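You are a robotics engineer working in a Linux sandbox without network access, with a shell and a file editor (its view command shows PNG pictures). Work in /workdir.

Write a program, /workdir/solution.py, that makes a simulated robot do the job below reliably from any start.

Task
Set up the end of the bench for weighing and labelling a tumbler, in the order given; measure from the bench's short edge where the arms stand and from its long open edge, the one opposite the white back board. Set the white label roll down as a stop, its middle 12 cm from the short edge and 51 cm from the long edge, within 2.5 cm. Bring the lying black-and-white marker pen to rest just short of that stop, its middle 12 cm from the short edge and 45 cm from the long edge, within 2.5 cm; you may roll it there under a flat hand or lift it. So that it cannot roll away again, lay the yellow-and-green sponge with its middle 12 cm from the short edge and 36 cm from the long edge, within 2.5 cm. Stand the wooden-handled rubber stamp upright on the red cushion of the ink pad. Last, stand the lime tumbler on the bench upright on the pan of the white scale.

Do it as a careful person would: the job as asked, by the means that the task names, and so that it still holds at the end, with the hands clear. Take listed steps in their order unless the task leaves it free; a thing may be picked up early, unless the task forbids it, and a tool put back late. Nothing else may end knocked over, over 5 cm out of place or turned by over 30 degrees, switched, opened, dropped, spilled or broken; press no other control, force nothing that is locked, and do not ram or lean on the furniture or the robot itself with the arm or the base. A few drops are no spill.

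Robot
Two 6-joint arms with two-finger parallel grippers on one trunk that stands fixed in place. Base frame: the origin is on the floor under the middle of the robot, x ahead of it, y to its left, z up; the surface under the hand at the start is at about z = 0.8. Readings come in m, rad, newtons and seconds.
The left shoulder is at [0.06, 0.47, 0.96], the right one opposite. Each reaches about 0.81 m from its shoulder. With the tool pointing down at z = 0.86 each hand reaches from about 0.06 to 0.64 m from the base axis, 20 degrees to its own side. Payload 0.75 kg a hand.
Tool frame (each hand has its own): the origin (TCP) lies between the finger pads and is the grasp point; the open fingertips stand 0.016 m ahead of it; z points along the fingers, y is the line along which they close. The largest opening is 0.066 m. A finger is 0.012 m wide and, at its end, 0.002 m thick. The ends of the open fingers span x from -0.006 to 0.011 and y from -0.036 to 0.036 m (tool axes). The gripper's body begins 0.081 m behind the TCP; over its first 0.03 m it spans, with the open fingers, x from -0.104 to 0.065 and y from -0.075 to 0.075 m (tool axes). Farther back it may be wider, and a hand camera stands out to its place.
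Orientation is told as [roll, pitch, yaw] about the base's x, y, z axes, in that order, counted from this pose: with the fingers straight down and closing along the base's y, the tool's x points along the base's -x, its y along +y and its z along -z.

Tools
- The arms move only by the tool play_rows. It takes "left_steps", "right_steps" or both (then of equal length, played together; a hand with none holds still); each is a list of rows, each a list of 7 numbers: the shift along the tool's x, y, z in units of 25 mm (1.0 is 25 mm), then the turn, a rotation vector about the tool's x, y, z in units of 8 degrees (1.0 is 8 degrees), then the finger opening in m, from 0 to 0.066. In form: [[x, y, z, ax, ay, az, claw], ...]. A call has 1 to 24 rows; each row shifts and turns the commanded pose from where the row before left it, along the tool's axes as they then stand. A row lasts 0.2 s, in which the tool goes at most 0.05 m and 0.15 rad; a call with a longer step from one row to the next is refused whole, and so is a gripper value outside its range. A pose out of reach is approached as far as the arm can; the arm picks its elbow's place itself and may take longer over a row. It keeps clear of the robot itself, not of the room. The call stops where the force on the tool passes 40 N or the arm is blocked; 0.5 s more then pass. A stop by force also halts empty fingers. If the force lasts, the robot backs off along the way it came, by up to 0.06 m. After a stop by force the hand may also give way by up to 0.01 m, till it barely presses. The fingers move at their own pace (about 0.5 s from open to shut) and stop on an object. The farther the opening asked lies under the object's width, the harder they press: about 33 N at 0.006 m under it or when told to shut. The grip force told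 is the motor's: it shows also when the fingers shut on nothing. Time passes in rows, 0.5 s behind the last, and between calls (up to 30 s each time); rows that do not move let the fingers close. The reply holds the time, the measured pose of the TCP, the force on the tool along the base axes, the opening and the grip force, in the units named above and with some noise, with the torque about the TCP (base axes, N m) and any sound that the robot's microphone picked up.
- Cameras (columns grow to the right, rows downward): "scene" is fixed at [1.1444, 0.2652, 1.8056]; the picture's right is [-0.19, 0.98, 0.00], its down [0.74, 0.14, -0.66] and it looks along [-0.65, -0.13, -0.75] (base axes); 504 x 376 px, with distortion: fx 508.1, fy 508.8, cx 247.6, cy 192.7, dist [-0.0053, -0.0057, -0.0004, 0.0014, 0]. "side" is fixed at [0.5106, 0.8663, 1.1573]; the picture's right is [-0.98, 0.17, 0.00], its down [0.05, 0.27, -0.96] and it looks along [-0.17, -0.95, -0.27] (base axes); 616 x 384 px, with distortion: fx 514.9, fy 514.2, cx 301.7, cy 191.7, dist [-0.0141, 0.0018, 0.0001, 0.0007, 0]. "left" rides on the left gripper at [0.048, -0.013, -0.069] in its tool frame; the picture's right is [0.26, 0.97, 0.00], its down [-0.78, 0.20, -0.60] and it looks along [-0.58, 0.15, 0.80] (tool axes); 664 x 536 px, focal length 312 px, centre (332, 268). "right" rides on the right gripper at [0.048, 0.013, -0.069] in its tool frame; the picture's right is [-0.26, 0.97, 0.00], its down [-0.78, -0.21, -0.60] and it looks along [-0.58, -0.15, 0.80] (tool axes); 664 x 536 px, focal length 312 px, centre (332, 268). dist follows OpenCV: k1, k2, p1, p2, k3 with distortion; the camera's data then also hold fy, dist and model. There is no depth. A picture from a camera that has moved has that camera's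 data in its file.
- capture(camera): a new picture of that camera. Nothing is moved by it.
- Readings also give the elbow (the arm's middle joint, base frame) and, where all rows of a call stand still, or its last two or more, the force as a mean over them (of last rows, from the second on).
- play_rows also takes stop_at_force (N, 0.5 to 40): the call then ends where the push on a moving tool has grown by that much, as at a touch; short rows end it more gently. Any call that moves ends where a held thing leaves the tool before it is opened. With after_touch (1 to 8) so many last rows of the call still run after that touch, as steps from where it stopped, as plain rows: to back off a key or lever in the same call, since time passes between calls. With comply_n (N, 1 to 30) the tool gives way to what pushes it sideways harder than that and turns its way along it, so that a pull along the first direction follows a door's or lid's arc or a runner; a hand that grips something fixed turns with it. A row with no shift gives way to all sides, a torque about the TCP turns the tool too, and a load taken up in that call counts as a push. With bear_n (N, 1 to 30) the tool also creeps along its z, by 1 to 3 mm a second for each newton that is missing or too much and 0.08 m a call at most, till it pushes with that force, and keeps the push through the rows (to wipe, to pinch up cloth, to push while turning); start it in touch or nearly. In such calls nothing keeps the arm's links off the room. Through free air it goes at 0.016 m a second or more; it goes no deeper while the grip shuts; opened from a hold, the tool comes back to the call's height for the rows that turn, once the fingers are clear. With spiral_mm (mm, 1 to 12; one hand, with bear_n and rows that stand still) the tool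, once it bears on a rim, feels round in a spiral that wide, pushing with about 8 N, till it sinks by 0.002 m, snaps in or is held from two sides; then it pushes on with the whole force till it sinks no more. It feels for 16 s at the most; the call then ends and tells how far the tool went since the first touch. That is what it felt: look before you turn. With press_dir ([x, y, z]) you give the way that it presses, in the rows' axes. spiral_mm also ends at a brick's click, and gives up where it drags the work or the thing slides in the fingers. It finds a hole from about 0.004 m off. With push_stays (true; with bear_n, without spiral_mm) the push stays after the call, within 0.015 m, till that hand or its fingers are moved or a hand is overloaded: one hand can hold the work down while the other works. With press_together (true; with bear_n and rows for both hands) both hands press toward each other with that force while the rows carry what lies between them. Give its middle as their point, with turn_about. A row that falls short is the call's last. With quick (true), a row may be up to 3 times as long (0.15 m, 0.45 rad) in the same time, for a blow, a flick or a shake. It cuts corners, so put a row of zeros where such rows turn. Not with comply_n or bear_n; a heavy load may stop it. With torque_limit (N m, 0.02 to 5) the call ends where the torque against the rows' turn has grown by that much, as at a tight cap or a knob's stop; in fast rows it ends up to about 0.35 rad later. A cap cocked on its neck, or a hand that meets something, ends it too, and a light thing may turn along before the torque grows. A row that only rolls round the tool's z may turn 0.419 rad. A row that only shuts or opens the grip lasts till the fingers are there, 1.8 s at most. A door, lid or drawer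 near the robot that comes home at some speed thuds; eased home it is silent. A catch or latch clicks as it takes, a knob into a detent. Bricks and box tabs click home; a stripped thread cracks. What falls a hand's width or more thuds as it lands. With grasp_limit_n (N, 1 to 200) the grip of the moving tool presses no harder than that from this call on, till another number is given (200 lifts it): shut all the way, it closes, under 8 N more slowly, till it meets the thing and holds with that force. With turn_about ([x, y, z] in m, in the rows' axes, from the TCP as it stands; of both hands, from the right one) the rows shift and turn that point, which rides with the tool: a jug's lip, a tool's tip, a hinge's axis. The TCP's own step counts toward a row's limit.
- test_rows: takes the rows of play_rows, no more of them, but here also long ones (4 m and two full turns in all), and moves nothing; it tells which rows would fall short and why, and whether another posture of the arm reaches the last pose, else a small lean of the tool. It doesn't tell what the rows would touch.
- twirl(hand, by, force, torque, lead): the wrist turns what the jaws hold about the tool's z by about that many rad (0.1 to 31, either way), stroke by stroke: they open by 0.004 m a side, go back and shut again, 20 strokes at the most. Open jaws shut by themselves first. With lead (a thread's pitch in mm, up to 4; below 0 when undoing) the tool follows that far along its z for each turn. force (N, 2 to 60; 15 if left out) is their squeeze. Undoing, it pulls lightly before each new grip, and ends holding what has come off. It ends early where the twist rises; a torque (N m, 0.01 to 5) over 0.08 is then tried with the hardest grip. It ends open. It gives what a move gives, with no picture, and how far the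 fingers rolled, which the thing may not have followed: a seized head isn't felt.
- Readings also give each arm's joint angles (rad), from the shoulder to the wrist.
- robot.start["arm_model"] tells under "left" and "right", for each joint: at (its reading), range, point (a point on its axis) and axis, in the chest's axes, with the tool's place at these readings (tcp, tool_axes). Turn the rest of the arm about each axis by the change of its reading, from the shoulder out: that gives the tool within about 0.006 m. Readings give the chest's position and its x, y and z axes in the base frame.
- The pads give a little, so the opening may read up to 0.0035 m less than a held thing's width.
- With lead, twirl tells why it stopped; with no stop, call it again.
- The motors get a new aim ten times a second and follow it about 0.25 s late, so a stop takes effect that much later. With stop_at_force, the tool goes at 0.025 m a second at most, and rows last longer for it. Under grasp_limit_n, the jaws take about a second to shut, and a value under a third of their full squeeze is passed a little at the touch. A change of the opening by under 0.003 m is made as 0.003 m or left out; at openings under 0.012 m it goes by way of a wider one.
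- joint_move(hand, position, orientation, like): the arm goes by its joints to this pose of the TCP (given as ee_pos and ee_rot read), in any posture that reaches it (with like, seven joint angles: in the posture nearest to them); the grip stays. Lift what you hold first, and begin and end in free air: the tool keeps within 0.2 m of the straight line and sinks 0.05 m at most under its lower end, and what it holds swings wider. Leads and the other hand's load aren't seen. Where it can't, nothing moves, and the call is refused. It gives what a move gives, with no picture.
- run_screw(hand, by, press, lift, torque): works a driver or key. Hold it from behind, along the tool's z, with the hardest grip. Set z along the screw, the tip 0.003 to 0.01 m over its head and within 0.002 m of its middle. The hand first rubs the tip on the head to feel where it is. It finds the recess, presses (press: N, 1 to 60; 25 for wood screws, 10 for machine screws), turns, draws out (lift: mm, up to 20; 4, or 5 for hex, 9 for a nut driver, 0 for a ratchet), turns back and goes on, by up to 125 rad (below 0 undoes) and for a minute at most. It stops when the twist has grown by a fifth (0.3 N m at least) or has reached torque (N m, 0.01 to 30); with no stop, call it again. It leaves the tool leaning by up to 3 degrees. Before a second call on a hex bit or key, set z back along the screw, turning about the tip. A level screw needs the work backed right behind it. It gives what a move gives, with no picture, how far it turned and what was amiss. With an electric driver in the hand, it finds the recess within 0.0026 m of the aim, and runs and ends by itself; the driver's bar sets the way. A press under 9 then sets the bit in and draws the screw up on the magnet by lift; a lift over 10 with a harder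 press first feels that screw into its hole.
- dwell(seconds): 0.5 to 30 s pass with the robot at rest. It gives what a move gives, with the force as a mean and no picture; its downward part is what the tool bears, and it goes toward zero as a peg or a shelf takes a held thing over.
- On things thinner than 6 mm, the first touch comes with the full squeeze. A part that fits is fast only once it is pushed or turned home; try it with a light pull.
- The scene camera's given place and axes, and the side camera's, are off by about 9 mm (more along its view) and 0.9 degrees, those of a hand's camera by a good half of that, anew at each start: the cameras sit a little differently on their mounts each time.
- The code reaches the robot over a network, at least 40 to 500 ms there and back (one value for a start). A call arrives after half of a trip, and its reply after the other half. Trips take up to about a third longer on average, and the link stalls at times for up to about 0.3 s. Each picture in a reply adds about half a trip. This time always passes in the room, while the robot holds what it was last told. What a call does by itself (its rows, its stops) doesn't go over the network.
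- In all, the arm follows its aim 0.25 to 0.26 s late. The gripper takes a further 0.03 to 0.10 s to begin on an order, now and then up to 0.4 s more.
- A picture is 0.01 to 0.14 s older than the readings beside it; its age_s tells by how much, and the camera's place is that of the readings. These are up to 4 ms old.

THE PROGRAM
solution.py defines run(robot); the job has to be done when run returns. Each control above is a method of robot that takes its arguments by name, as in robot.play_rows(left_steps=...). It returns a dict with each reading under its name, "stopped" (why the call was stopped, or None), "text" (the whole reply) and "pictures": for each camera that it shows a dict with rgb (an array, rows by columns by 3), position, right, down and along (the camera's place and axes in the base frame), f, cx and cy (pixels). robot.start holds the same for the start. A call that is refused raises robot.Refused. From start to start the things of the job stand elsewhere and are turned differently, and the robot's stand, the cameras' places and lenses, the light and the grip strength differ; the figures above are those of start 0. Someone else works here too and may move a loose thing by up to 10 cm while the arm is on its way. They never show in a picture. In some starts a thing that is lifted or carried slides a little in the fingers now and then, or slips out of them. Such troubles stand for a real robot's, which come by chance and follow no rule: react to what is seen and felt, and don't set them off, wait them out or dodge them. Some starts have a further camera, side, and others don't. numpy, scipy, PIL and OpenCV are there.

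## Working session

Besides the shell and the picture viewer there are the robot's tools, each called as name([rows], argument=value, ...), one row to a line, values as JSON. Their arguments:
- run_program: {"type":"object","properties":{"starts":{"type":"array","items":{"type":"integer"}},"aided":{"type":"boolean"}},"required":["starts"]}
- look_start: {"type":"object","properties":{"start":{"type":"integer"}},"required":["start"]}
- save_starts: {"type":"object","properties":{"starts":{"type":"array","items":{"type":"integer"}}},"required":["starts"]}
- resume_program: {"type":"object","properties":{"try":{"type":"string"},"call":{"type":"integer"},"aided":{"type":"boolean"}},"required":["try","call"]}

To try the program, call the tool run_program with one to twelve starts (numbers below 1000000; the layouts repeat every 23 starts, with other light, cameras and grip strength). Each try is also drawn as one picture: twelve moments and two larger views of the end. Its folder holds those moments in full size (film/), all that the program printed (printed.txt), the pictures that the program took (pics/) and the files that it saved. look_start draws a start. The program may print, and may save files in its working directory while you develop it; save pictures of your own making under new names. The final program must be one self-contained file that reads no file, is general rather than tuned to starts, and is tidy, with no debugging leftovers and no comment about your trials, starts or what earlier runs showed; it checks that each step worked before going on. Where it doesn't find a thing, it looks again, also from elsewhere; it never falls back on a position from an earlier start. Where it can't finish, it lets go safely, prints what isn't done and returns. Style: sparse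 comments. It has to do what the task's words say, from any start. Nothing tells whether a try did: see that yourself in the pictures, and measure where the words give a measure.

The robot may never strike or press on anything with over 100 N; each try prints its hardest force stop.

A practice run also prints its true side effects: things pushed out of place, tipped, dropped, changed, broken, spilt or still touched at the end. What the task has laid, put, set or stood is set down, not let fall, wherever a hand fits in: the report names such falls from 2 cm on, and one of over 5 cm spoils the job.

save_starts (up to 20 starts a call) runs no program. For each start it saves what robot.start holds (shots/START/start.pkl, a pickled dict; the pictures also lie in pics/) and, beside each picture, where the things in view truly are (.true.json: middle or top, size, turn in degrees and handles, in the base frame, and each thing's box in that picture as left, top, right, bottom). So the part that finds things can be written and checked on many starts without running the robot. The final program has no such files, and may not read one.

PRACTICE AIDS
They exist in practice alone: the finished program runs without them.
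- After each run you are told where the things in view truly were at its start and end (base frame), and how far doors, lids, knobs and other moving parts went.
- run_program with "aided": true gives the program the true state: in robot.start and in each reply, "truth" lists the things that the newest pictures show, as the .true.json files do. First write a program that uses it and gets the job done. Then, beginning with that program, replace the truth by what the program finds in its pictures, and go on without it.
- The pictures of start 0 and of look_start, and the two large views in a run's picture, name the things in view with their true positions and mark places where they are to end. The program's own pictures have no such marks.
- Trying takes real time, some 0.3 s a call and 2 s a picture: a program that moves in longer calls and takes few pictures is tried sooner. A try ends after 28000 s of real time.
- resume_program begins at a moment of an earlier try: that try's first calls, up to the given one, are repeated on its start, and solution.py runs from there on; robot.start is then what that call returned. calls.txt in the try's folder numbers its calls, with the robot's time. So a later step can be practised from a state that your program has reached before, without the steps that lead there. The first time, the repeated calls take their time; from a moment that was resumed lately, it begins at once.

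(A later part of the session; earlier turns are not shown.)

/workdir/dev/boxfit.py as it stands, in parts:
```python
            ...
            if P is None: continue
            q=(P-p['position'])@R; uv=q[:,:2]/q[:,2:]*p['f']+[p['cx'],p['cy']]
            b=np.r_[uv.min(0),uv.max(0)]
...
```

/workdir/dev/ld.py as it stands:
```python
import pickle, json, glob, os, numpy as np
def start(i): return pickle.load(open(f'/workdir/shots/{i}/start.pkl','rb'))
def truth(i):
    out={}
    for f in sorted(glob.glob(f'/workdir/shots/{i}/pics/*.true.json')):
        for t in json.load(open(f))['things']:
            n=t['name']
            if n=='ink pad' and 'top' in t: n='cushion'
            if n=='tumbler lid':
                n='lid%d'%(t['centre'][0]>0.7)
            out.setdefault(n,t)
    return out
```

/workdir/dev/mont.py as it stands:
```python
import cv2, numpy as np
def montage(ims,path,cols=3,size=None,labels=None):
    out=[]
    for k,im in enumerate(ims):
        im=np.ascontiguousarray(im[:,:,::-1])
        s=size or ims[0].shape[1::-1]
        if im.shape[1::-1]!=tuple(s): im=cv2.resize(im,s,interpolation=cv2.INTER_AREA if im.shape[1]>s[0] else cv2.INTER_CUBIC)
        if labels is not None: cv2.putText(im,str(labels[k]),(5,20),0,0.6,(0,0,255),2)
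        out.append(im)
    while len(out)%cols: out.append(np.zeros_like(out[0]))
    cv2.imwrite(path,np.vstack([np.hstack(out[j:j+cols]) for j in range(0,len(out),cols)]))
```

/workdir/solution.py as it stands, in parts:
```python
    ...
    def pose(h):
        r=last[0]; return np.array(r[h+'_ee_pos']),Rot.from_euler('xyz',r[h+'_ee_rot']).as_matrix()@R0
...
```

```bash
cd /workdir; mkdir -p src; cat > src/a_geo.py <<'E'
import cv2
import numpy as np
from scipy.spatial import ConvexHull
from scipy.spatial.transform import Rotation

TOP = 0.8
OPEN = 0.066
UP = np.array([0.0, 0.0, 1.0])
TOOL_DOWN = np.diag([-1.0, 1.0, -1.0])
HANDS = ("left", "right")
rad = np.radians


def rot(v):
    return Rotation.from_rotvec(v).as_matrix()


def rotvec(m):
    return Rotation.from_matrix(m).as_rotvec()


def rot_z(a):
    c, s = np.cos(a), np.sin(a)
    return np.array([[c, -s, 0.0], [s, c, 0.0], [0.0, 0.0, 1.0]])


def norm(v):
    return np.linalg.norm(v, axis=-1)


def wrap(a, period=2 * np.pi):
    return (a + period / 2) % period - period / 2


class Pose:
    def __init__(self, p=(0, 0, 0), R=None):
        self.p = np.array(p, float)
        self.R = np.eye(3) if R is None else np.array(R, float)

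    def __call__(self, points):
        return np.asarray(points) @ self.R.T + self.p

    def __mul__(self, other):
        return Pose(self(other.p), self.R @ other.R)

    def inv(self):
        return Pose(-self.p @ self.R, self.R.T)

    def nudged(self, d):
        return Pose(self.p + d[:3], rot(d[3:]) @ self.R)

    def shifted(self, d):
        return Pose(self.p + d, self.R)

    def to(self, other):
        return np.r_[other.p - self.p, rotvec(other.R @ self.R.T)]

    @property
    def yaw(self):
        return np.arctan2(self.R[1, 0], self.R[0, 0])


def tool_pose(reading, hand):
    return Pose(reading[hand + "_ee_pos"], Rotation.from_euler("xyz", reading[hand + "_ee_rot"]).as_matrix() @ TOOL_DOWN)


E
cat > src/b_shapes.py <<'E'
# ---------------------------------------------------------------- shapes

def disc(r, z, n=40, at=(0, 0)):
    a = np.arange(n) * 2 * np.pi / n
    return np.c_[at[0] + r * np.cos(a), at[1] + r * np.sin(a), np.full(n, z)]


def plate(lx, ly, z, corner=0.001, at=(0, 0)):
    a = (np.arange(4)[:, None] + np.linspace(0, 1, 5)).ravel() * np.pi / 2
    sx, sy = np.repeat([1, -1, -1, 1], 5), np.repeat([1, 1, -1, -1], 5)
    return np.c_[at[0] + sx * (lx / 2 - corner) + corner * np.cos(a),
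                 at[1] + sy * (ly / 2 - corner) + corner * np.sin(a), np.full(20, z)]


def lathe(*profile, n=40):
    return np.vstack([disc(r, z, n) for r, z in profile])


def rod(*profile):
    return lathe(*profile, n=24)[:, [2, 0, 1]] + [0, 0, 0.009]


def grid(xs, ys, z):
    return np.array([[x, y, z] for x in xs for y in ys], float)


class Part:
    """A convex piece of a thing whose outline shows as a step in one colour channel."""

    def __init__(self, points, channel, slack=0.0005, above=-1.0, weight=1.0):
        self.points, self.channel, self.slack, self.above, self.weight = points, channel, slack, above, weight
        self.planes = None
        if np.ptp(points, axis=0).min() > 1e-4:
            self.planes = np.unique(ConvexHull(points).equations.round(6), axis=0)


def finger(side, opening, length):
    def cut(s):
        xs = (FINGER[0] - FINGER[1] * s, FINGER[2] + FINGER[3] * s)
        ys = (opening / 2 + FINGER[4] + FINGER[5] * s, opening / 2 + FINGER[6] + FINGER[7] * s)
        return grid(xs, side * np.array(ys), TIP - s)
    return np.vstack([cut(0), cut(length)])


TIP = 0.016
FINGER = [-0.006, 0.25, 0.006, 0.25, 0.0, 0.0, 0.002, 0.35]

PARTS = {
    "roll": [Part(disc(0.0123, 0.044), "dark", 0.0003),
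             Part(lathe((0.029, 0), (0.029, 0.044)), "light", above=0.0435, weight=0.5)],
    "pen": [Part(rod((0.009, 0.0195), (0.009, 0.0655), (0.007, 0.0675)), "dark"),
            Part(rod((0.008, -0.0675), (0.008, -0.0585)), "dark", weight=0.6),
            Part(rod((0.0085, -0.0585), (0.0085, 0.0195)), "light", 0.001, weight=0.4)],
    "sponge": [Part(np.vstack([plate(0.09, 0.06, 0.0245, 0.008), plate(0.09, 0.06, 0.030, 0.008),
                               plate(0.087, 0.057, 0.032, 0.007)]), "green"),
               Part(np.vstack([plate(0.087, 0.057, 0, 0.007), plate(0.09, 0.06, 0.003, 0.008),
                               plate(0.09, 0.06, 0.024, 0.008)]), "yellow", 0.001, weight=0.3)],
    "stamp": [Part(np.vstack([plate(0.062, 0.032, 0.004, 0.003), plate(0.062, 0.032, 0.015, 0.003),
                              plate(0.059, 0.029, 0.017, 0.002)]), "wood"),
              Part(lathe((0.0072, 0.036), (0.0135, 0.054), (0.015, 0.060), (0.015, 0.065), (0.013, 0.071),
                         (0.008, 0.076), (0.001, 0.078), n=24), "wood"),
              Part(lathe((0.008, 0.017), (0.007, 0.036), n=16), "wood", weight=0.2)],
    "pad": [Part(plate(0.096, 0.058, 0.014, 0.002), "red", 0.001)],
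    "tumbler": [Part(lathe((0.025, 0), (0.028, 0.004), (0.028, 0.195), (0.027, 0.198), (0.024, 0.2)), "lime")],
    "scale": [Part(np.vstack([plate(0.17, 0.22, 0.012, 0.02), plate(0.17, 0.22, 0.016, 0.02),
                              plate(0.166, 0.216, 0.018, 0.018)]), "light", 0.001),
              Part(disc(0.009, 0.02, 24, (-0.055, 0.086)), "dark", 0.001, weight=0.5),
              Part(plate(0.062, 0.028, 0.0183, at=(0.005, 0.085)), "dim", 0.001, weight=0.5)],
}
THINGS = tuple(PARTS)

# For the coarse search: (colour class, wanted or not, points on or around the thing).
PROBES = {
    "roll": [("dark", 1, disc(0.005, 0.044, 4)), ("light", 1, disc(0.02, 0.044, 10))],
    "pen": [("dark", 1, grid((0.027, 0.043, 0.06), (-0.003, 0.003), 0.009)),
            ("light", 1, grid((-0.045, -0.03, -0.01, 0.007), (0,), 0.012)),
            ("dark", -1, grid((0.03, 0.055), (-0.02, 0.02), 0.009)), ("dark", 1, grid((-0.063,), (0,), 0.009))],
    "sponge": [("green", 1, grid((-0.037, 0, 0.037), (-0.022, 0, 0.022), 0.03)),
               ("green", -1, np.vstack([grid((-0.03, 0, 0.03), (-0.038, 0.038), 0.03), grid((-0.053, 0.053), (-0.015, 0.015), 0.03)]))],
    "stamp": [("wood", 1, disc(0.008, 0.063, 4)), ("wood", 1, grid((-0.025, 0, 0.025), (-0.009, 0.009), 0.016)),
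              ("wood", -1, disc(0.048, 0.016, 8))],
    "pad": [("red", 1, grid((-0.04, 0, 0.04), (-0.021, 0, 0.021), 0.014)),
            ("red", -1, np.vstack([grid((-0.03, 0, 0.03), (-0.037, 0.037), 0.014), grid((-0.056, 0.056), (-0.015, 0.015), 0.014)]))],
    "tumbler": [("lime", 1, np.vstack([disc(0.02, z, 6) for z in (0.008, 0.07)])),
                ("lime", 1, np.vstack([disc(0.02, z, 6) for z in (0.13, 0.192)]))],
    "scale": [("light", 1, grid((-0.07, 0, 0.07), (-0.07, -0.02, 0.04), 0.018)),
              ("spot", 1, disc(0.004, 0.018, 4, (-0.055, 0.086))),
              ("spot", 1, grid((-0.015, -0.005, 0.005, 0.015, 0.025), (0.08, 0.09), 0.018)),
              ("light", 1, grid((-0.075, -0.033, 0.05, 0.065), (0.075, 0.095), 0.018))],
}
PERIOD = {"roll": 0, "tumbler": 0, "pen": 2 * np.pi, "scale": 2 * np.pi, "sponge": np.pi, "stamp": np.pi, "pad": np.pi}


E
cat > src/c_view.py <<'E'
# ---------------------------------------------------------------- pictures

HUES = {"red": (0, 13, 0.22), "wood": (28, 11, 0.28), "yellow": (50, 10, 0.3), "lime": (78, 16, 0.35), "green": (137, 28, 0.2)}
# Channel: weights of R, G, B and the least step that counts as an outline.
CHANNELS = {"red": ((1, -0.5, -0.5), 0.1), "wood": ((1, 0, -1), 0.08), "yellow": ((0.5, 0.5, -1), 0.08),
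            "lime": ((0, 1, -1), 0.12), "green": ((-1, 1, 0), 0.05), "dark": ((-0.3, -0.5, -0.2), 0.16),
            "dim": ((-0.7, 0, -0.3), 0.06), "light": ((0.3, 0.5, 0.2), 0.06), "any": ((0.3, 0.4, 0.3), 0.03)}


class View:
    def __init__(self, name, picture, reading):
        self.name, self.reading = name, reading
        self.given = Pose(picture["position"], np.array([picture["right"], picture["down"], picture["along"]]).T)
        self.given.R = rot(rotvec(self.given.R))
        self.f = np.array([picture["f"], picture.get("fy", picture["f"])], float)
        self.centre = np.array([picture["cx"], picture["cy"]], float) - 0.5
        self.dist = picture.get("dist")
        self.cam = self.given
        self.im = self.balanced(np.asarray(picture["rgb"])[:, :, :3])
        self.size = np.array(self.im.shape[1::-1])
        self.blocked = np.zeros(self.im.shape[:2], np.uint8)
        self.cache = {}

    @staticmethod
    def balanced(rgb):
        im = rgb.astype(np.float32) + 2
        s = im[::3, ::3].reshape(-1, 3)
        level = s.mean(1)
        grey = (np.ptp(s, axis=1) < 0.3 * s.max(1)) & (level > 0.45 * np.percentile(level, 90))
        if grey.sum() < 50:
            return im / 160
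        return im / (np.median(s[grey] / level[grey, None], 0) * np.median(level[grey]))

    def channel(self, key):
        if key not in self.cache:
            self.cache[key] = cv2.GaussianBlur(self.im @ np.float32(CHANNELS[key][0]), (0, 0), 0.7)
        return self.cache[key]

    def colour_class(self, key):
        if "hsv" not in self.cache:
            self.cache["hsv"] = cv2.split(cv2.cvtColor(cv2.GaussianBlur(self.im, (0, 0), 0.6), cv2.COLOR_RGB2HSV))
        h, s, v = self.cache["hsv"]
        if key in HUES:
            hue, width, least = HUES[key]
            out = ((np.abs(wrap(h - hue, 360)) < width) & (s > least) & (v > 0.16)) * np.float32(2) - 1
        elif key == "dark":
            out = np.clip((0.52 - v) / 0.15, -1, 1)
        elif key == "light":
            out = np.minimum(np.clip((v - 0.7) / 0.4, -1, 1), np.clip((0.22 - s) / 0.1, -1, 1))
        else:
            around = cv2.morphologyEx(self.im[:, :, 0], cv2.MORPH_CLOSE, np.ones((25, 25), np.uint8))
            out = np.clip((0.9 - self.im[:, :, 0] / around) / 0.1, -1, 1)
        return (out * (1 - self.blocked)).astype(np.float32)

    def project(self, points):
        q = (np.asarray(points) - self.cam.p) @ self.cam.R
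        depth = q[..., 2]
        xy = np.clip(q[..., :2] / np.maximum(depth, 1e-4)[..., None], -30, 30)
        if self.dist is not None:
            k1, k2, p1, p2, k3 = self.dist[:5]
            x, y = np.moveaxis(np.clip(xy, -1, 1), -1, 0)
            r2 = x * x + y * y
            k = r2 * (k1 + r2 * (k2 + r2 * k3))
            xy = xy + np.stack([x * k + 2 * p1 * x * y + p2 * (r2 + 2 * x * x), y * k + p1 * (r2 + 2 * y * y) + 2 * p2 * x * y], -1)
        return xy * self.f + self.centre, depth

    def free(self, uv, border=2):
        inside = ((uv > border) & (uv < self.size - 1 - border)).all(-1)
        u, v = np.moveaxis(np.clip(np.rint(uv), 0, self.size - 1).astype(int), -1, 0)
        return inside & (self.blocked[v, u] == 0)

    def block(self, points, margin):
        uv, depth = self.project(points)
        if (depth > 0.005).sum() >= 3:
            hull = cv2.convexHull(np.int32(uv[depth > 0.005]))
            cv2.fillConvexPoly(self.blocked, hull, 1)
            cv2.polylines(self.blocked, [hull], True, 1, 2 * margin + 1)

    def sample(self, image, uv):
        uv = np.float32(uv)
        return cv2.remap(image, uv[..., 0], uv[..., 1], cv2.INTER_LINEAR, borderMode=cv2.BORDER_CONSTANT)

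    def outline(self, points, step=5.0, most=60):
        """Points along the silhouette of a convex body, with their outward normals in the picture."""
        uv, depth = self.project(points)
        front = depth > 0.012
        if front.sum() < 3 or (uv[front].max(0) < 0).any() or (uv[front].min(0) > self.size).any():
            return np.zeros((0, 3)), np.zeros((0, 2))
        points, uv, depth = points[front], uv[front], depth[front]
        a = cv2.convexHull(np.float32(uv), returnPoints=False).ravel()
        b = np.roll(a, -1)
        length = norm(points[b] - points[a]).clip(1e-9)
        length = np.minimum(length, norm(uv[b] - uv[a]) * depth[a] / self.f[0] + 1e-9)
        run = np.r_[0, np.cumsum(length)]
        n = int(np.clip(run[-1] * self.f[0] / np.median(depth) / step, 10, most))
        at = (np.arange(n) + 0.5) / n * run[-1]
        k = np.searchsorted(run, at) - 1
        t = ((at - run[k]) / length[k])[:, None]
        along = uv[b[k]] - uv[a[k]]
        normal = along[:, ::-1] * [1, -1] / norm(along).clip(1e-9)[:, None]
        normal *= np.sign(((uv[a[k]] - uv.mean(0)) * normal).sum(1))[:, None]
        return points[a[k]] * (1 - t) + points[b[k]] * t, normal

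    def edges(self, key, uv, normal, reach, spread=1.0):
        """Where the channel steps down along each normal: the pixels, and which of them were found."""
        half = int(np.ceil(2 * reach.max())) + 6
        s = np.arange(-half, half + 1) * 0.5
        line = uv[:, None] + s[None, :, None] * normal[:, None]
        side = (normal[:, ::-1] * [1, -1])[:, None] * spread
        offsets = (-1, 0, 1) if spread < 2 else np.linspace(-1, 1, 9)
        profile = np.mean([self.sample(self.channel(key), line + k * side) for k in offsets], 0)
        slope = profile[:, 3:-5] - profile[:, 5:-3]
        step = profile[:, :-8] - profile[:, 8:]
        if key == "any":
            slope, step = np.abs(slope), np.abs(step)
        free = self.free(line)
        s = s[4:-4]
        good = (step > CHANNELS[key][1]) & free[:, :-8] & free[:, 8:] & (np.abs(s) <= reach[:, None])
        good[:, 1:-1] &= (slope[:, 1:-1] >= slope[:, :-2]) & (slope[:, 1:-1] > slope[:, 2:])
        merit = np.where(good, slope * np.exp(-0.7 * (s / reach[:, None]) ** 2), 0)[:, 1:-1]
        k, i = merit.argmax(1) + 1, np.arange(len(uv))
        lo, mid, hi = slope[i, k - 1], slope[i, k], slope[i, k + 1]
        fine = np.clip(0.5 * (hi - lo) / np.maximum(2 * mid - lo - hi, 1e-6), -0.5, 0.5)
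        return uv + (s[k] + 0.5 * fine)[:, None] * normal, merit.max(1) > 0

    def pull(self, points, normal):
        """How a pixel moves along its normal as its point moves in the room."""
        q = (points - self.cam.p) @ self.cam.R
        n = normal * self.f / q[:, 2:]
        return np.c_[n, -(n * q[:, :2]).sum(1) / q[:, 2]] @ self.cam.R.T


CELL = 0.003
AREA = np.array([[0.15, -0.62], [0.93, 0.52]])


def search(view, name, stance=None, count=3):
    """The likeliest places and turns of a thing on the bench, by its colours."""
    stance = stance or Pose()
    xs, ys = (np.arange(AREA[0, k], AREA[1, k], CELL) for k in (0, 1))
    pad = 45
    maps = {}

    def flat(key, z):
        if (key, z) not in maps:
            floor = np.stack(np.broadcast_arrays(xs[:, None], ys[None], TOP + z), -1)
            uv, depth = view.project(floor)
            maps[key, z] = np.pad(view.sample(view.colour_class(key), uv) * (depth > 0.02), pad)
        return maps[key, z]

    groups = [(key, sign, stance(points)) for key, sign, points in PROBES[name]]
    key, _, points = groups[0]
    seen = np.argwhere(flat(key, round(points[0, 2], 3))[pad:-pad, pad:-pad] > 0)
    if len(seen) < 4:
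        return []
    reach = int(norm(points[0, :2]) / CELL) + 12
    i0, j0 = np.maximum(seen.min(0) - reach, 0)
    i1, j1 = np.minimum(seen.max(0) + reach, [len(xs), len(ys)])
    period = PERIOD[name] if stance.R[2, 2] > 0.99 else 2 * np.pi
    turns = np.arange(0, period, rad(7.5 if period > 4 else 12)) if period else [0.0]
    best, best_turn = np.full((i1 - i0, j1 - j0), -9, np.float32), np.zeros((i1 - i0, j1 - j0), np.float32)
    for turn in turns:
        scores = []
        for key, sign, points in groups:
            total = np.zeros_like(best)
            for (di, dj), z in zip(np.rint(points @ rot_z(turn).T / CELL).astype(int)[:, :2] + pad, points[:, 2]):
                total += flat(key, round(z, 3))[i0 + di:i1 + di, j0 + dj:j1 + dj]
            scores.append(total * np.float32(sign / len(points)))
        score = 0.5 * (np.minimum.reduce(scores) + sum(scores) / len(scores))
        best_turn[score > best] = turn
        best = np.maximum(best, score)
    best = cv2.GaussianBlur(best, (0, 0), 0.8)
    found = []
    while len(found) < count and best.max() > 0.12:
        i, j = np.unravel_index(best.argmax(), best.shape)
        found.append((float(best[i, j]), Pose([xs[i0 + i], ys[j0 + j], TOP], rot_z(best_turn[i, j])) * stance))
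        cv2.circle(best, (int(j), int(i)), 10, -9, -1)
    return found


E
cat > dev/lib.py <<'E'
import glob
for _f in sorted(glob.glob('/workdir/src/*.py')): exec(compile(open(_f).read(),_f,'exec'))
import sys; sys.path.insert(0,'/workdir/dev')
from ld import *
from mont import montage
TN={'roll':'label roll','pen':'marker pen','sponge':'sponge','stamp':'rubber stamp','pad':'cushion','tumbler':'lime travel tumbler','scale':'kitchen scale pan'}
def tpose(T):
    out={}
    for n,k in TN.items():
        if k not in T: continue
        t=T[k]; c=np.array(t.get('centre',t.get('top')),float)
        y=t.get('yaw')
        if y is None:
            q=np.array(t['corners']); d=q[0]-q[3]; y=np.degrees(np.arctan2(d[1],d[0]))
        y=np.radians(y)
        if n=='scale': y+=np.pi; c=c+rot_z(y)@[0,0.018,0]
        out[n]=Pose([c[0],c[1],TOP],rot_z(y))
    return out
def tdict(lst):
    out={}
    for t in lst:
        n=t['name']
        if n=='ink pad' and 'top' in t: n='cushion'
        out.setdefault(n,t)
    return out
E
cat > dev/t1.py <<'E'
exec(open('/workdir/dev/lib.py').read())
import time
for cam in ['scene']:
  for i in range(40):
    s=start(i); T=tpose(truth(i)); t0=time.time()
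    v=View(cam,s['pictures'][cam],s); out=[]
    for n in THINGS:
        c=search(v,n)
        out.append(n+':'+' '.join(('%.2f'%sc if norm(p.p-T[n].p)<0.04 else '(%.2f)'%sc) for sc,p in c))
    print(i,' | '.join(out),'%.1fs'%(time.time()-t0))
E
python3 dev/t1.py
```

```text
0 roll:0.71 (0.54) (0.44) | pen:(0.37) (0.35) (0.34) | sponge:1.00 0.40 (0.40) | stamp:0.95 (0.57) (0.21) | pad:0.47 0.40 (0.40) | tumbler:1.00 (0.60) 0.57 | scale:0.92 0.87 0.84 0.2s
1 roll:0.87 (0.35) (0.34) | pen:0.68 (0.50) (0.46) | sponge:1.00 (0.40) (0.40) | stamp:0.89 (0.23) | pad:0.82 0.40 (0.40) | tumbler:1.00 0.54 (0.51) | scale:0.88 (0.80) (0.77) 0.2s
2 roll:0.73 (0.40) (0.30) | pen:0.82 0.47 (0.44) | sponge:1.00 (0.40) 0.40 | stamp:0.50 | pad:0.49 0.40 0.40 | tumbler:0.99 0.51 0.49 | scale:0.93 (0.88) (0.85) 0.2s
3 roll:(0.86) (0.44) (0.36) | pen:0.62 (0.42) (0.38) | sponge:0.99 0.40 (0.40) | stamp:0.98 (0.41) | pad:0.59 0.40 (0.40) | tumbler:1.00 0.73 (0.65) | scale:(0.91) 0.86 (0.85) 0.2s
4 roll:0.84 (0.51) (0.47) | pen:0.50 (0.26) (0.23) | sponge:1.00 (0.40) 0.40 | stamp:0.82 | pad:0.55 (0.40) 0.40 | tumbler:1.00 (0.58) 0.56 | scale:0.90 (0.84) (0.82) 0.2s
5 roll:0.78 (0.33) (0.18) | pen:0.40 (0.37) (0.30) | sponge:1.00 0.40 (0.40) | stamp:0.97 (0.35) | pad:0.75 0.40 (0.39) | tumbler:0.99 0.50 (0.48) | scale:0.81 (0.72) (0.70) 0.2s
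6 roll:0.83 (0.53) (0.46) | pen:0.57 (0.47) (0.36) | sponge:1.00 0.40 (0.40) | stamp:0.87 0.30 | pad:0.64 0.40 (0.39) | tumbler:1.00 0.60 0.60 | scale:0.84 (0.76) (0.74) 0.2s
7 roll:0.74 (0.42) (0.37) | pen:0.50 (0.49) (0.48) | sponge:1.00 (0.40) 0.40 | stamp:0.97 0.17 | pad:0.83 0.40 0.40 | tumbler:1.00 0.60 (0.53) | scale:(0.75) (0.75) (0.71) 0.2s
8 roll:0.72 (0.50) (0.45) | pen:0.56 (0.42) (0.40) | sponge:1.00 (0.40) 0.40 | stamp:0.92 (0.69) (0.47) | pad:0.45 0.40 (0.40) | tumbler:1.00 (0.60) 0.57 | scale:0.93 (0.92) (0.88) 0.2s
9 roll:0.84 (0.34) (0.30) | pen:0.78 (0.42) (0.34) | sponge:1.00 0.40 0.40 | stamp:0.90 0.16 | pad:0.58 0.40 0.40 | tumbler:1.00 0.60 0.54 | scale:(0.86) (0.82) (0.81) 0.2s
10 roll:(0.45) (0.37) 0.35 | pen:(0.48) (0.41) (0.35) | sponge:0.99 0.40 (0.40) | stamp:0.98 (0.43) 0.24 | pad:(0.43) 0.41 0.40 | tumbler:1.00 0.69 (0.62) | scale:0.98 (0.89) (0.81) 0.2s
11 roll:0.68 (0.44) (0.36) | pen:(0.46) (0.45) (0.42) | sponge:1.00 0.40 (0.40) | stamp:0.80 0.23 | pad:0.56 0.40 0.40 | tumbler:1.00 0.57 (0.52) | scale:0.95 0.92 0.88 0.2s
12 roll:0.62 (0.43) (0.35) | pen:0.31 (0.26) (0.25) | sponge:1.00 0.40 0.40 | stamp:0.92 0.13 | pad:(0.49) (0.42) 0.40 | tumbler:1.00 0.62 0.60 | scale:0.93 (0.88) (0.87) 0.2s
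13 roll:0.51 (0.36) (0.28) | pen:0.73 (0.43) (0.40) | sponge:0.94 0.40 0.38 | stamp:0.96 (0.42) 0.31 | pad:0.49 0.40 (0.40) | tumbler:1.00 0.63 (0.62) | scale:0.94 (0.80) 0.78 0.2s
14 roll:0.79 (0.34) (0.29) | pen:0.65 0.42 (0.36) | sponge:1.00 (0.40) 0.40 | stamp:0.95 (0.26) | pad:0.68 0.40 0.40 | tumbler:1.00 0.61 0.59 | scale:0.80 0.79 (0.74) 0.2s
15 roll:0.75 (0.33) (0.32) | pen:0.69 (0.56) (0.53) | sponge:1.00 0.40 0.40 | stamp:0.99 0.25 | pad:0.73 0.40 0.39 | tumbler:1.00 0.60 0.60 | scale:(0.74) (0.72) (0.71) 0.2s
16 roll:0.79 (0.44) (0.41) | pen:(0.49) (0.47) (0.45) | sponge:0.99 (0.40) 0.40 | stamp:(0.89) (0.29) | pad:0.87 (0.40) (0.39) | tumbler:0.99 0.53 (0.48) | scale:(0.86) (0.77) (0.76) 0.2s
17 roll:0.75 (0.49) (0.40) | pen:(0.34) 0.33 (0.26) | sponge:1.00 0.40 0.40 | stamp:0.95 0.40 | pad:0.70 0.38 (0.36) | tumbler:1.00 0.58 0.49 | scale:0.92 (0.86) (0.82) 0.2s
18 roll:0.52 (0.48) (0.46) | pen:(0.49) (0.43) (0.40) | sponge:1.00 (0.40) 0.40 | stamp:0.93 | pad:(0.50) 0.43 0.42 | tumbler:1.00 0.64 0.60 | scale:0.98 (0.88) (0.86) 0.2s
19 roll:0.71 (0.30) (0.29) | pen:0.45 (0.30) (0.26) | sponge:1.00 (0.40) 0.40 | stamp:0.96 (0.34) | pad:0.68 0.40 0.39 | tumbler:1.00 0.62 (0.61) | scale:0.96 (0.84) 0.78 0.2s
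20 roll:0.80 (0.39) (0.37) | pen:0.67 (0.29) (0.26) | sponge:0.99 (0.40) 0.40 | stamp:0.99 0.33 | pad:0.65 0.40 (0.40) | tumbler:1.00 0.62 (0.61) | scale:(0.74) (0.73) 0.71 0.2s
21 roll:0.82 0.43 (0.43) | pen:(0.71) (0.50) 0.48 | sponge:0.99 0.40 (0.40) | stamp:0.98 0.26 | pad:0.67 0.40 (0.40) | tumbler:1.00 (0.51) 0.49 | scale:0.97 0.92 (0.87) 0.2s
22 roll:0.80 (0.47) (0.36) | pen:0.44 (0.26) (0.26) | sponge:1.00 (0.40) 0.40 | stamp:0.82 0.51 | pad:0.58 0.40 0.40 | tumbler:1.00 (0.55) 0.48 | scale:(0.82) (0.80) (0.75) 0.2s
23 roll:0.88 (0.40) (0.39) | pen:(0.69) (0.51) (0.48) | sponge:0.99 (0.40) 0.40 | stamp:0.95 0.14 | pad:0.58 (0.40) 0.40 | tumbler:1.00 0.74 0.59 | scale:(0.80) (0.73) (0.72) 0.2s
24 roll:0.91 (0.38) (0.31) | pen:0.51 (0.47) (0.37) | sponge:1.00 (0.40) 0.40 | stamp:0.98 0.45 | pad:0.57 0.40 (0.40) | tumbler:1.00 (0.55) 0.48 | scale:0.95 (0.85) (0.81) 0.2s
25 roll:(0.82) (0.43) (0.28) | pen:(0.81) (0.58) (0.47) | sponge:0.98 0.40 (0.40) | stamp:0.83 | pad:0.50 0.40 (0.40) | tumbler:1.00 0.72 (0.51) | scale:(0.84) (0.83) (0.81) 0.2s
26 roll:0.73 (0.48) (0.40) | pen:(0.63) 0.60 (0.36) | sponge:1.00 0.40 0.40 | stamp:0.81 0.20 | pad:0.77 0.40 0.40 | tumbler:1.00 0.62 0.59 | scale:(0.85) (0.84) (0.83) 0.2s
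27 roll:0.61 (0.41) (0.40) | pen:0.62 (0.52) (0.43) | sponge:1.00 0.40 (0.40) | stamp:0.84 (0.42) (0.24) | pad:(0.55) 0.43 0.42 | tumbler:1.00 0.62 0.62 | scale:0.93 (0.88) (0.87) 0.2s
28 roll:0.60 (0.50) (0.35) | pen:(0.74) (0.68) 0.55 | sponge:0.99 (0.40) 0.40 | stamp:0.96 0.16 | pad:0.62 (0.55) 0.43 | tumbler:1.00 0.69 (0.62) | scale:0.92 (0.81) (0.80) 0.2s
29 roll:0.81 (0.40) (0.26) | pen:0.58 (0.36) (0.32) | sponge:1.00 0.40 0.40 | stamp:0.92 (0.13) | pad:0.84 (0.40) 0.39 | tumbler:0.99 0.54 (0.52) | scale:(0.89) (0.88) 0.84 0.2s
30 roll:(0.40) (0.32) (0.25) | pen:(0.41) (0.39) (0.36) | sponge:1.00 0.40 0.40 | stamp:0.98 | pad:0.78 0.40 (0.38) | tumbler:1.00 0.54 (0.53) | scale:0.75 (0.73) (0.72) 0.2s
31 roll:0.79 (0.47) (0.39) | pen:(0.70) (0.53) (0.49) | sponge:1.00 0.40 0.40 | stamp:0.98 0.43 | pad:0.50 0.40 (0.40) | tumbler:1.00 0.51 0.50 | scale:0.98 0.89 (0.88) 0.2s
32 roll:0.43 (0.34) (0.27) | pen:0.68 (0.45) (0.32) | sponge:1.00 (0.40) 0.40 | stamp:(0.68) (0.65) (0.57) | pad:0.50 (0.43) 0.40 | tumbler:1.00 0.62 (0.57) | scale:0.96 (0.89) (0.88) 0.2s
33 roll:0.68 (0.50) (0.43) | pen:(0.50) (0.48) (0.43) | sponge:1.00 0.40 (0.39) | stamp:0.90 (0.26) | pad:0.68 0.40 0.40 | tumbler:1.00 0.50 (0.49) | scale:(0.88) (0.82) (0.80) 0.2s
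34 roll:0.59 (0.42) (0.36) | pen:(0.51) (0.46) (0.42) | sponge:0.99 (0.40) 0.40 | stamp:0.38 | pad:(0.52) (0.46) 0.44 | tumbler:1.00 0.63 (0.57) | scale:0.94 (0.90) 0.85 0.2s
35 roll:0.64 (0.33) (0.32) | pen:(0.58) (0.48) (0.41) | sponge:1.00 0.40 0.40 | stamp:0.59 0.13 | pad:0.69 0.40 0.40 | tumbler:1.00 0.59 0.59 | scale:(0.83) (0.80) (0.80) 0.2s
36 roll:0.78 (0.33) (0.28) | pen:0.84 (0.51) (0.47) | sponge:0.99 (0.40) 0.40 | stamp:0.98 0.33 | pad:0.54 0.40 0.39 | tumbler:1.00 0.61 (0.60) | scale:0.92 (0.86) (0.86) 0.2s
37 roll:(0.41) 0.40 (0.34) | pen:(0.65) (0.52) (0.49) | sponge:1.00 0.40 0.40 | stamp:0.97 0.23 0.19 | pad:0.42 0.40 0.35 | tumbler:1.00 0.65 (0.62) | scale:0.97 (0.92) (0.91) 0.2s
38 roll:0.74 (0.42) (0.29) | pen:(0.56) (0.53) (0.45) | sponge:0.99 (0.40) 0.40 | stamp:0.91 (0.54) (0.42) | pad:0.68 0.40 (0.39) | tumbler:1.00 (0.61) 0.52 | scale:0.96 0.85 0.83 0.2s
39 roll:0.75 (0.49) (0.31) | pen:(0.76) (0.69) 0.46 | sponge:0.99 0.40 (0.40) | stamp:0.81 0.28 | pad:0.55 (0.44) (0.42) | tumbler:1.00 0.69 (0.51) | scale:0.96 (0.84) (0.83) 0.2s
```

```bash
cd /workdir; cat > dev/t2.py <<'E'
exec(open('/workdir/dev/lib.py').read())
def patch(v,pose,z,half,n=400):
    a=np.linspace(-half,half,n); P=np.stack(np.broadcast_arrays(a[None],-a[:,None],z),-1)
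    uv,_=v.project(pose(P)); im=cv2.remap(v.im,*np.float32(uv).transpose(2,0,1),cv2.INTER_CUBIC)
    im=np.uint8(np.clip(im*160,0,255)).copy()
    for k in np.arange(-0.12,0.121,0.02):
        j=int((k+half)/2/half*(n-1))
        if 0<=j<n: im[j,::4]=(0,0,255); im[::4,j]=(0,0,255)
    return im
ims=[]
for name,z,half,ss in [('scale',.018,.13,[1,3,15,33]),('pad',.014,.08,[1,4,15,18]),('pen',.009,.09,[0,12,21,38])]:
    for i in ss:
        s=start(i); v=View('scene',s['pictures']['scene'],s)
        ims.append(patch(v,tpose(truth(i))[name],z,half))
montage(ims,'dev/a.png',4)
E
python3 dev/t2.py
```

```text
(no output)
```

View /workdir/dev/a.png

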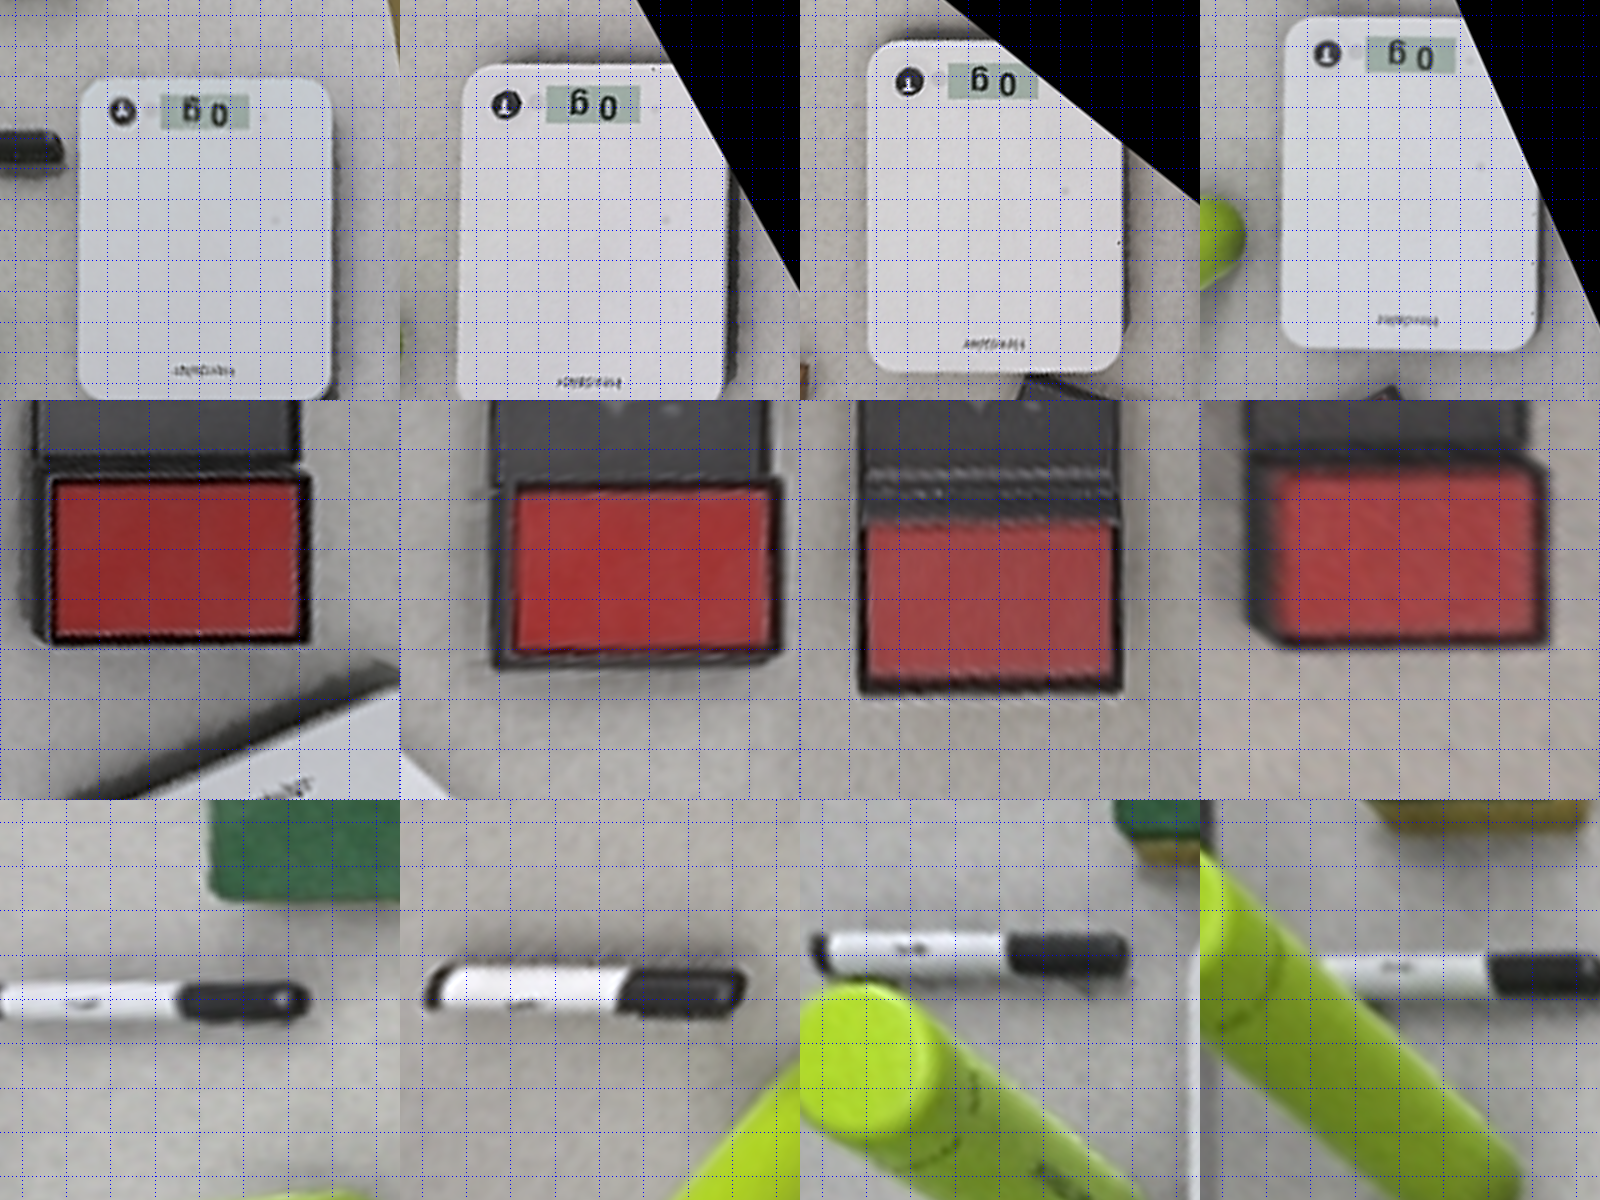

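```bash
cd /workdir; cat > dev/fing.py <<'E'
exec(open('/workdir/dev/lib.py').read())
import pickle
from scipy.optimize import least_squares
from scipy.sparse import lil_matrix
F=np.array([-0.006,0.25,0.006,0.25,0.0,0.0,0.002,0.35,0.016])
def fpts(F,side,op,L=0.04):
    def cut(s): return grid((F[0]-F[1]*s,F[2]+F[3]*s),side*np.array((op/2+F[4]+F[5]*s,op/2+F[6]+F[7]*s)),F[8]-s)
    return np.vstack([cut(0),cut(L)])
groups=[]
for i in range(40):
    s=start(i)
    for h in HANDS: groups.append([(View(h,s['pictures'][h],s),s[h+'_opening'],tool_pose(s,h))])
L=pickle.load(open('/workdir/runs/005_start3/log.pkl','rb'))
for h,ks in (('left',range(44,48)),('right',range(25,29))):
    for k in ks: groups[6+(h=='right')].append((View(h,L[k]['pictures'][h],L[k]),L[k][h+'_opening'],None))
M=[]
for g in groups:
    v,op,t=g[0]; nom=t.inv()*v.given; v.cam=nom
    dark=cv2.GaussianBlur(np.clip((0.55-v.im[:,:,1])/0.15,-1,1),(0,0),2)
    P=[];N=[]
    for side in(-1,1):
        p,n=v.outline(fpts(F,side,op)); k=p[:,2]>F[8]-0.03; P.append(p[k]);N.append(n[k])
    P=np.vstack(P);N=np.vstack(N)
    a=np.arange(-0.016,0.0161,0.002); D=np.array(np.meshgrid(a,a,a)).reshape(3,-1).T
    uv,_=v.project(P[None]-D[:,None])
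    sc=(v.sample(dark,uv-5*N)-v.sample(dark,uv+5*N)).mean(1)
    M.append([nom,np.r_[D[sc.argmax()],0,0,0]])
def marks(F,reach):
    out=[]
    for gi,g in enumerate(groups):
        for v,op,_ in g:
            v.cam=M[gi][0].nudged(M[gi][1])
            for side in(-1,1):
                if op<0.02: continue
                pts=fpts(F,side,op); p,n=v.outline(pts,most=60); k=p[:,2]>F[8]-0.036; p,n=p[k],n[k]
                uv,_=v.project(p); u,ok=v.edges('dark',uv,n,np.full(len(p),reach))
                # which hull edge
                E=[(a,b) for a in range(8) for b in range(a)]
                d=np.array([norm(np.cross(p-pts[a],(pts[b]-pts[a])/norm(pts[b]-pts[a]))) for a,b in E])
                e=np.array(E)[d.argmin(0)]
                t=norm(p-pts[e[:,0]])/norm(pts[e[:,1]]-pts[e[:,0]])
                out.append((gi,v,side,op,e[ok],t[ok,None],n[ok],u[ok]))
    return out
free=[0,1,2,3,4,5,6,7,8]
F0=F.copy(); Fs=np.array([.003,.2,.003,.2,.002,.05,.002,.2,.003])
for reach in (12.,6.,3.,2.):
    mk=marks(F,reach)
    def res(x):
        f=x[:9]; m=x[9:].reshape(-1,6); r=[]
        for gi,v,side,op,e,t,n,u in mk:
            v.cam=M[gi][0].nudged(m[gi]); pts=fpts(f,side,op)
            q=((v.project(pts[e[:,0]]*(1-t)+pts[e[:,1]]*t)[0]-u)*n).sum(1)
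            r.append(np.sign(q)*np.sqrt(np.log1p((q/(reach/4))**2))*reach/4/1.0)
        return np.r_[np.concatenate(r),(m/([.003]*3+[.006]*3)).ravel(),(f-F0)/Fs]
    nr=sum(len(a[4]) for a in mk); n=9+6*len(M)
    S=lil_matrix((nr+n,n)); k=0
    for a in mk: S[k:k+len(a[4]),:9]=1; S[k:k+len(a[4]),9+6*a[0]:15+6*a[0]]=1; k+=len(a[4])
    for j in range(n-9): S[nr+j,9+j]=1
    for j in range(9): S[nr+n-9+j,j]=1
    x=np.r_[F,np.concatenate([m[1] for m in M])]
    from scipy.optimize._numdiff import approx_derivative
    for it in range(6):
        r=res(x); J=approx_derivative(res,x,sparsity=S,abs_step=1e-6,method='2-point'); x=x-np.linalg.solve((J.T@J).toarray(),J.T@r)
    F=x[:9]
    for j,m in enumerate(M): m[1]=x[9+6*j:15+6*j]
    mm=x[9:].reshape(-1,6)
    print(reach,nr,np.std(res(x)[:nr]).round(2),F.round(4),mm.mean(0).round(4),mm.std(0).round(4))
print(mm[0::2].mean(0).round(4),mm[1::2].mean(0).round(4),np.abs(mm).max(0).round(4))
ims=[]
for gi,k in [(6,0),(7,0),(7,3),(7,4),(2,0),(5,0)]:
    v,op,_=groups[gi][k]; v.cam=M[gi][0].nudged(M[gi][1]); im=np.uint8(np.clip(v.im**0.6*180,0,255)).copy()
    for side in(-1,1):
        uv,_=v.project(fpts(F,side,op,0.06))
        for a,b in [(0,1),(1,3),(3,2),(2,0),(0,4),(1,5),(2,6),(3,7)]: cv2.line(im,tuple(np.int32(uv[a]).tolist()),tuple(np.int32(uv[b]).tolist()),(255,0,0),1)
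    ims.append(im)
montage(ims,'dev/a.png',3)
E
python3 dev/fing.py
```

```text
12.0 6129 0.79 [-1.800e-03  3.609e-01  7.800e-03  2.077e-01  3.000e-04  9.710e-02
  3.000e-03  4.152e-01  1.650e-02] [-0.      0.0002  0.     -0.0008  0.0006  0.0017] [0.0046 0.003  0.0054 0.0035 0.0043 0.0046]
6.0 6211 0.21 [-1.800e-03  3.486e-01  8.200e-03  2.063e-01  1.000e-04  9.320e-02
  1.900e-03  4.210e-01  1.650e-02] [ 0.      0.0001  0.     -0.001  -0.      0.0013] [0.0046 0.0031 0.0054 0.0033 0.0041 0.0049]
3.0 6192 0.16 [-1.600e-03  3.483e-01  8.400e-03  2.053e-01  1.000e-04  9.300e-02
  1.800e-03  4.240e-01  1.650e-02] [ 0.0002  0.0001  0.     -0.001   0.      0.0014] [0.0046 0.0031 0.0054 0.0032 0.0038 0.0049]
2.0 6186 0.15 [-1.300e-03  3.480e-01  8.700e-03  2.052e-01  1.000e-04  9.290e-02
  1.800e-03  4.243e-01  1.650e-02] [ 0.0004  0.0001  0.0001 -0.001   0.0001  0.0014] [0.0046 0.0031 0.0054 0.0032 0.0037 0.0048]
[-0.0002 -0.0003 -0.0002 -0.0003 -0.0006 -0.0002] [ 0.001   0.0006  0.0003 -0.0016  0.0008  0.0029] [0.0119 0.0105 0.016  0.0092 0.0092 0.0175]
```

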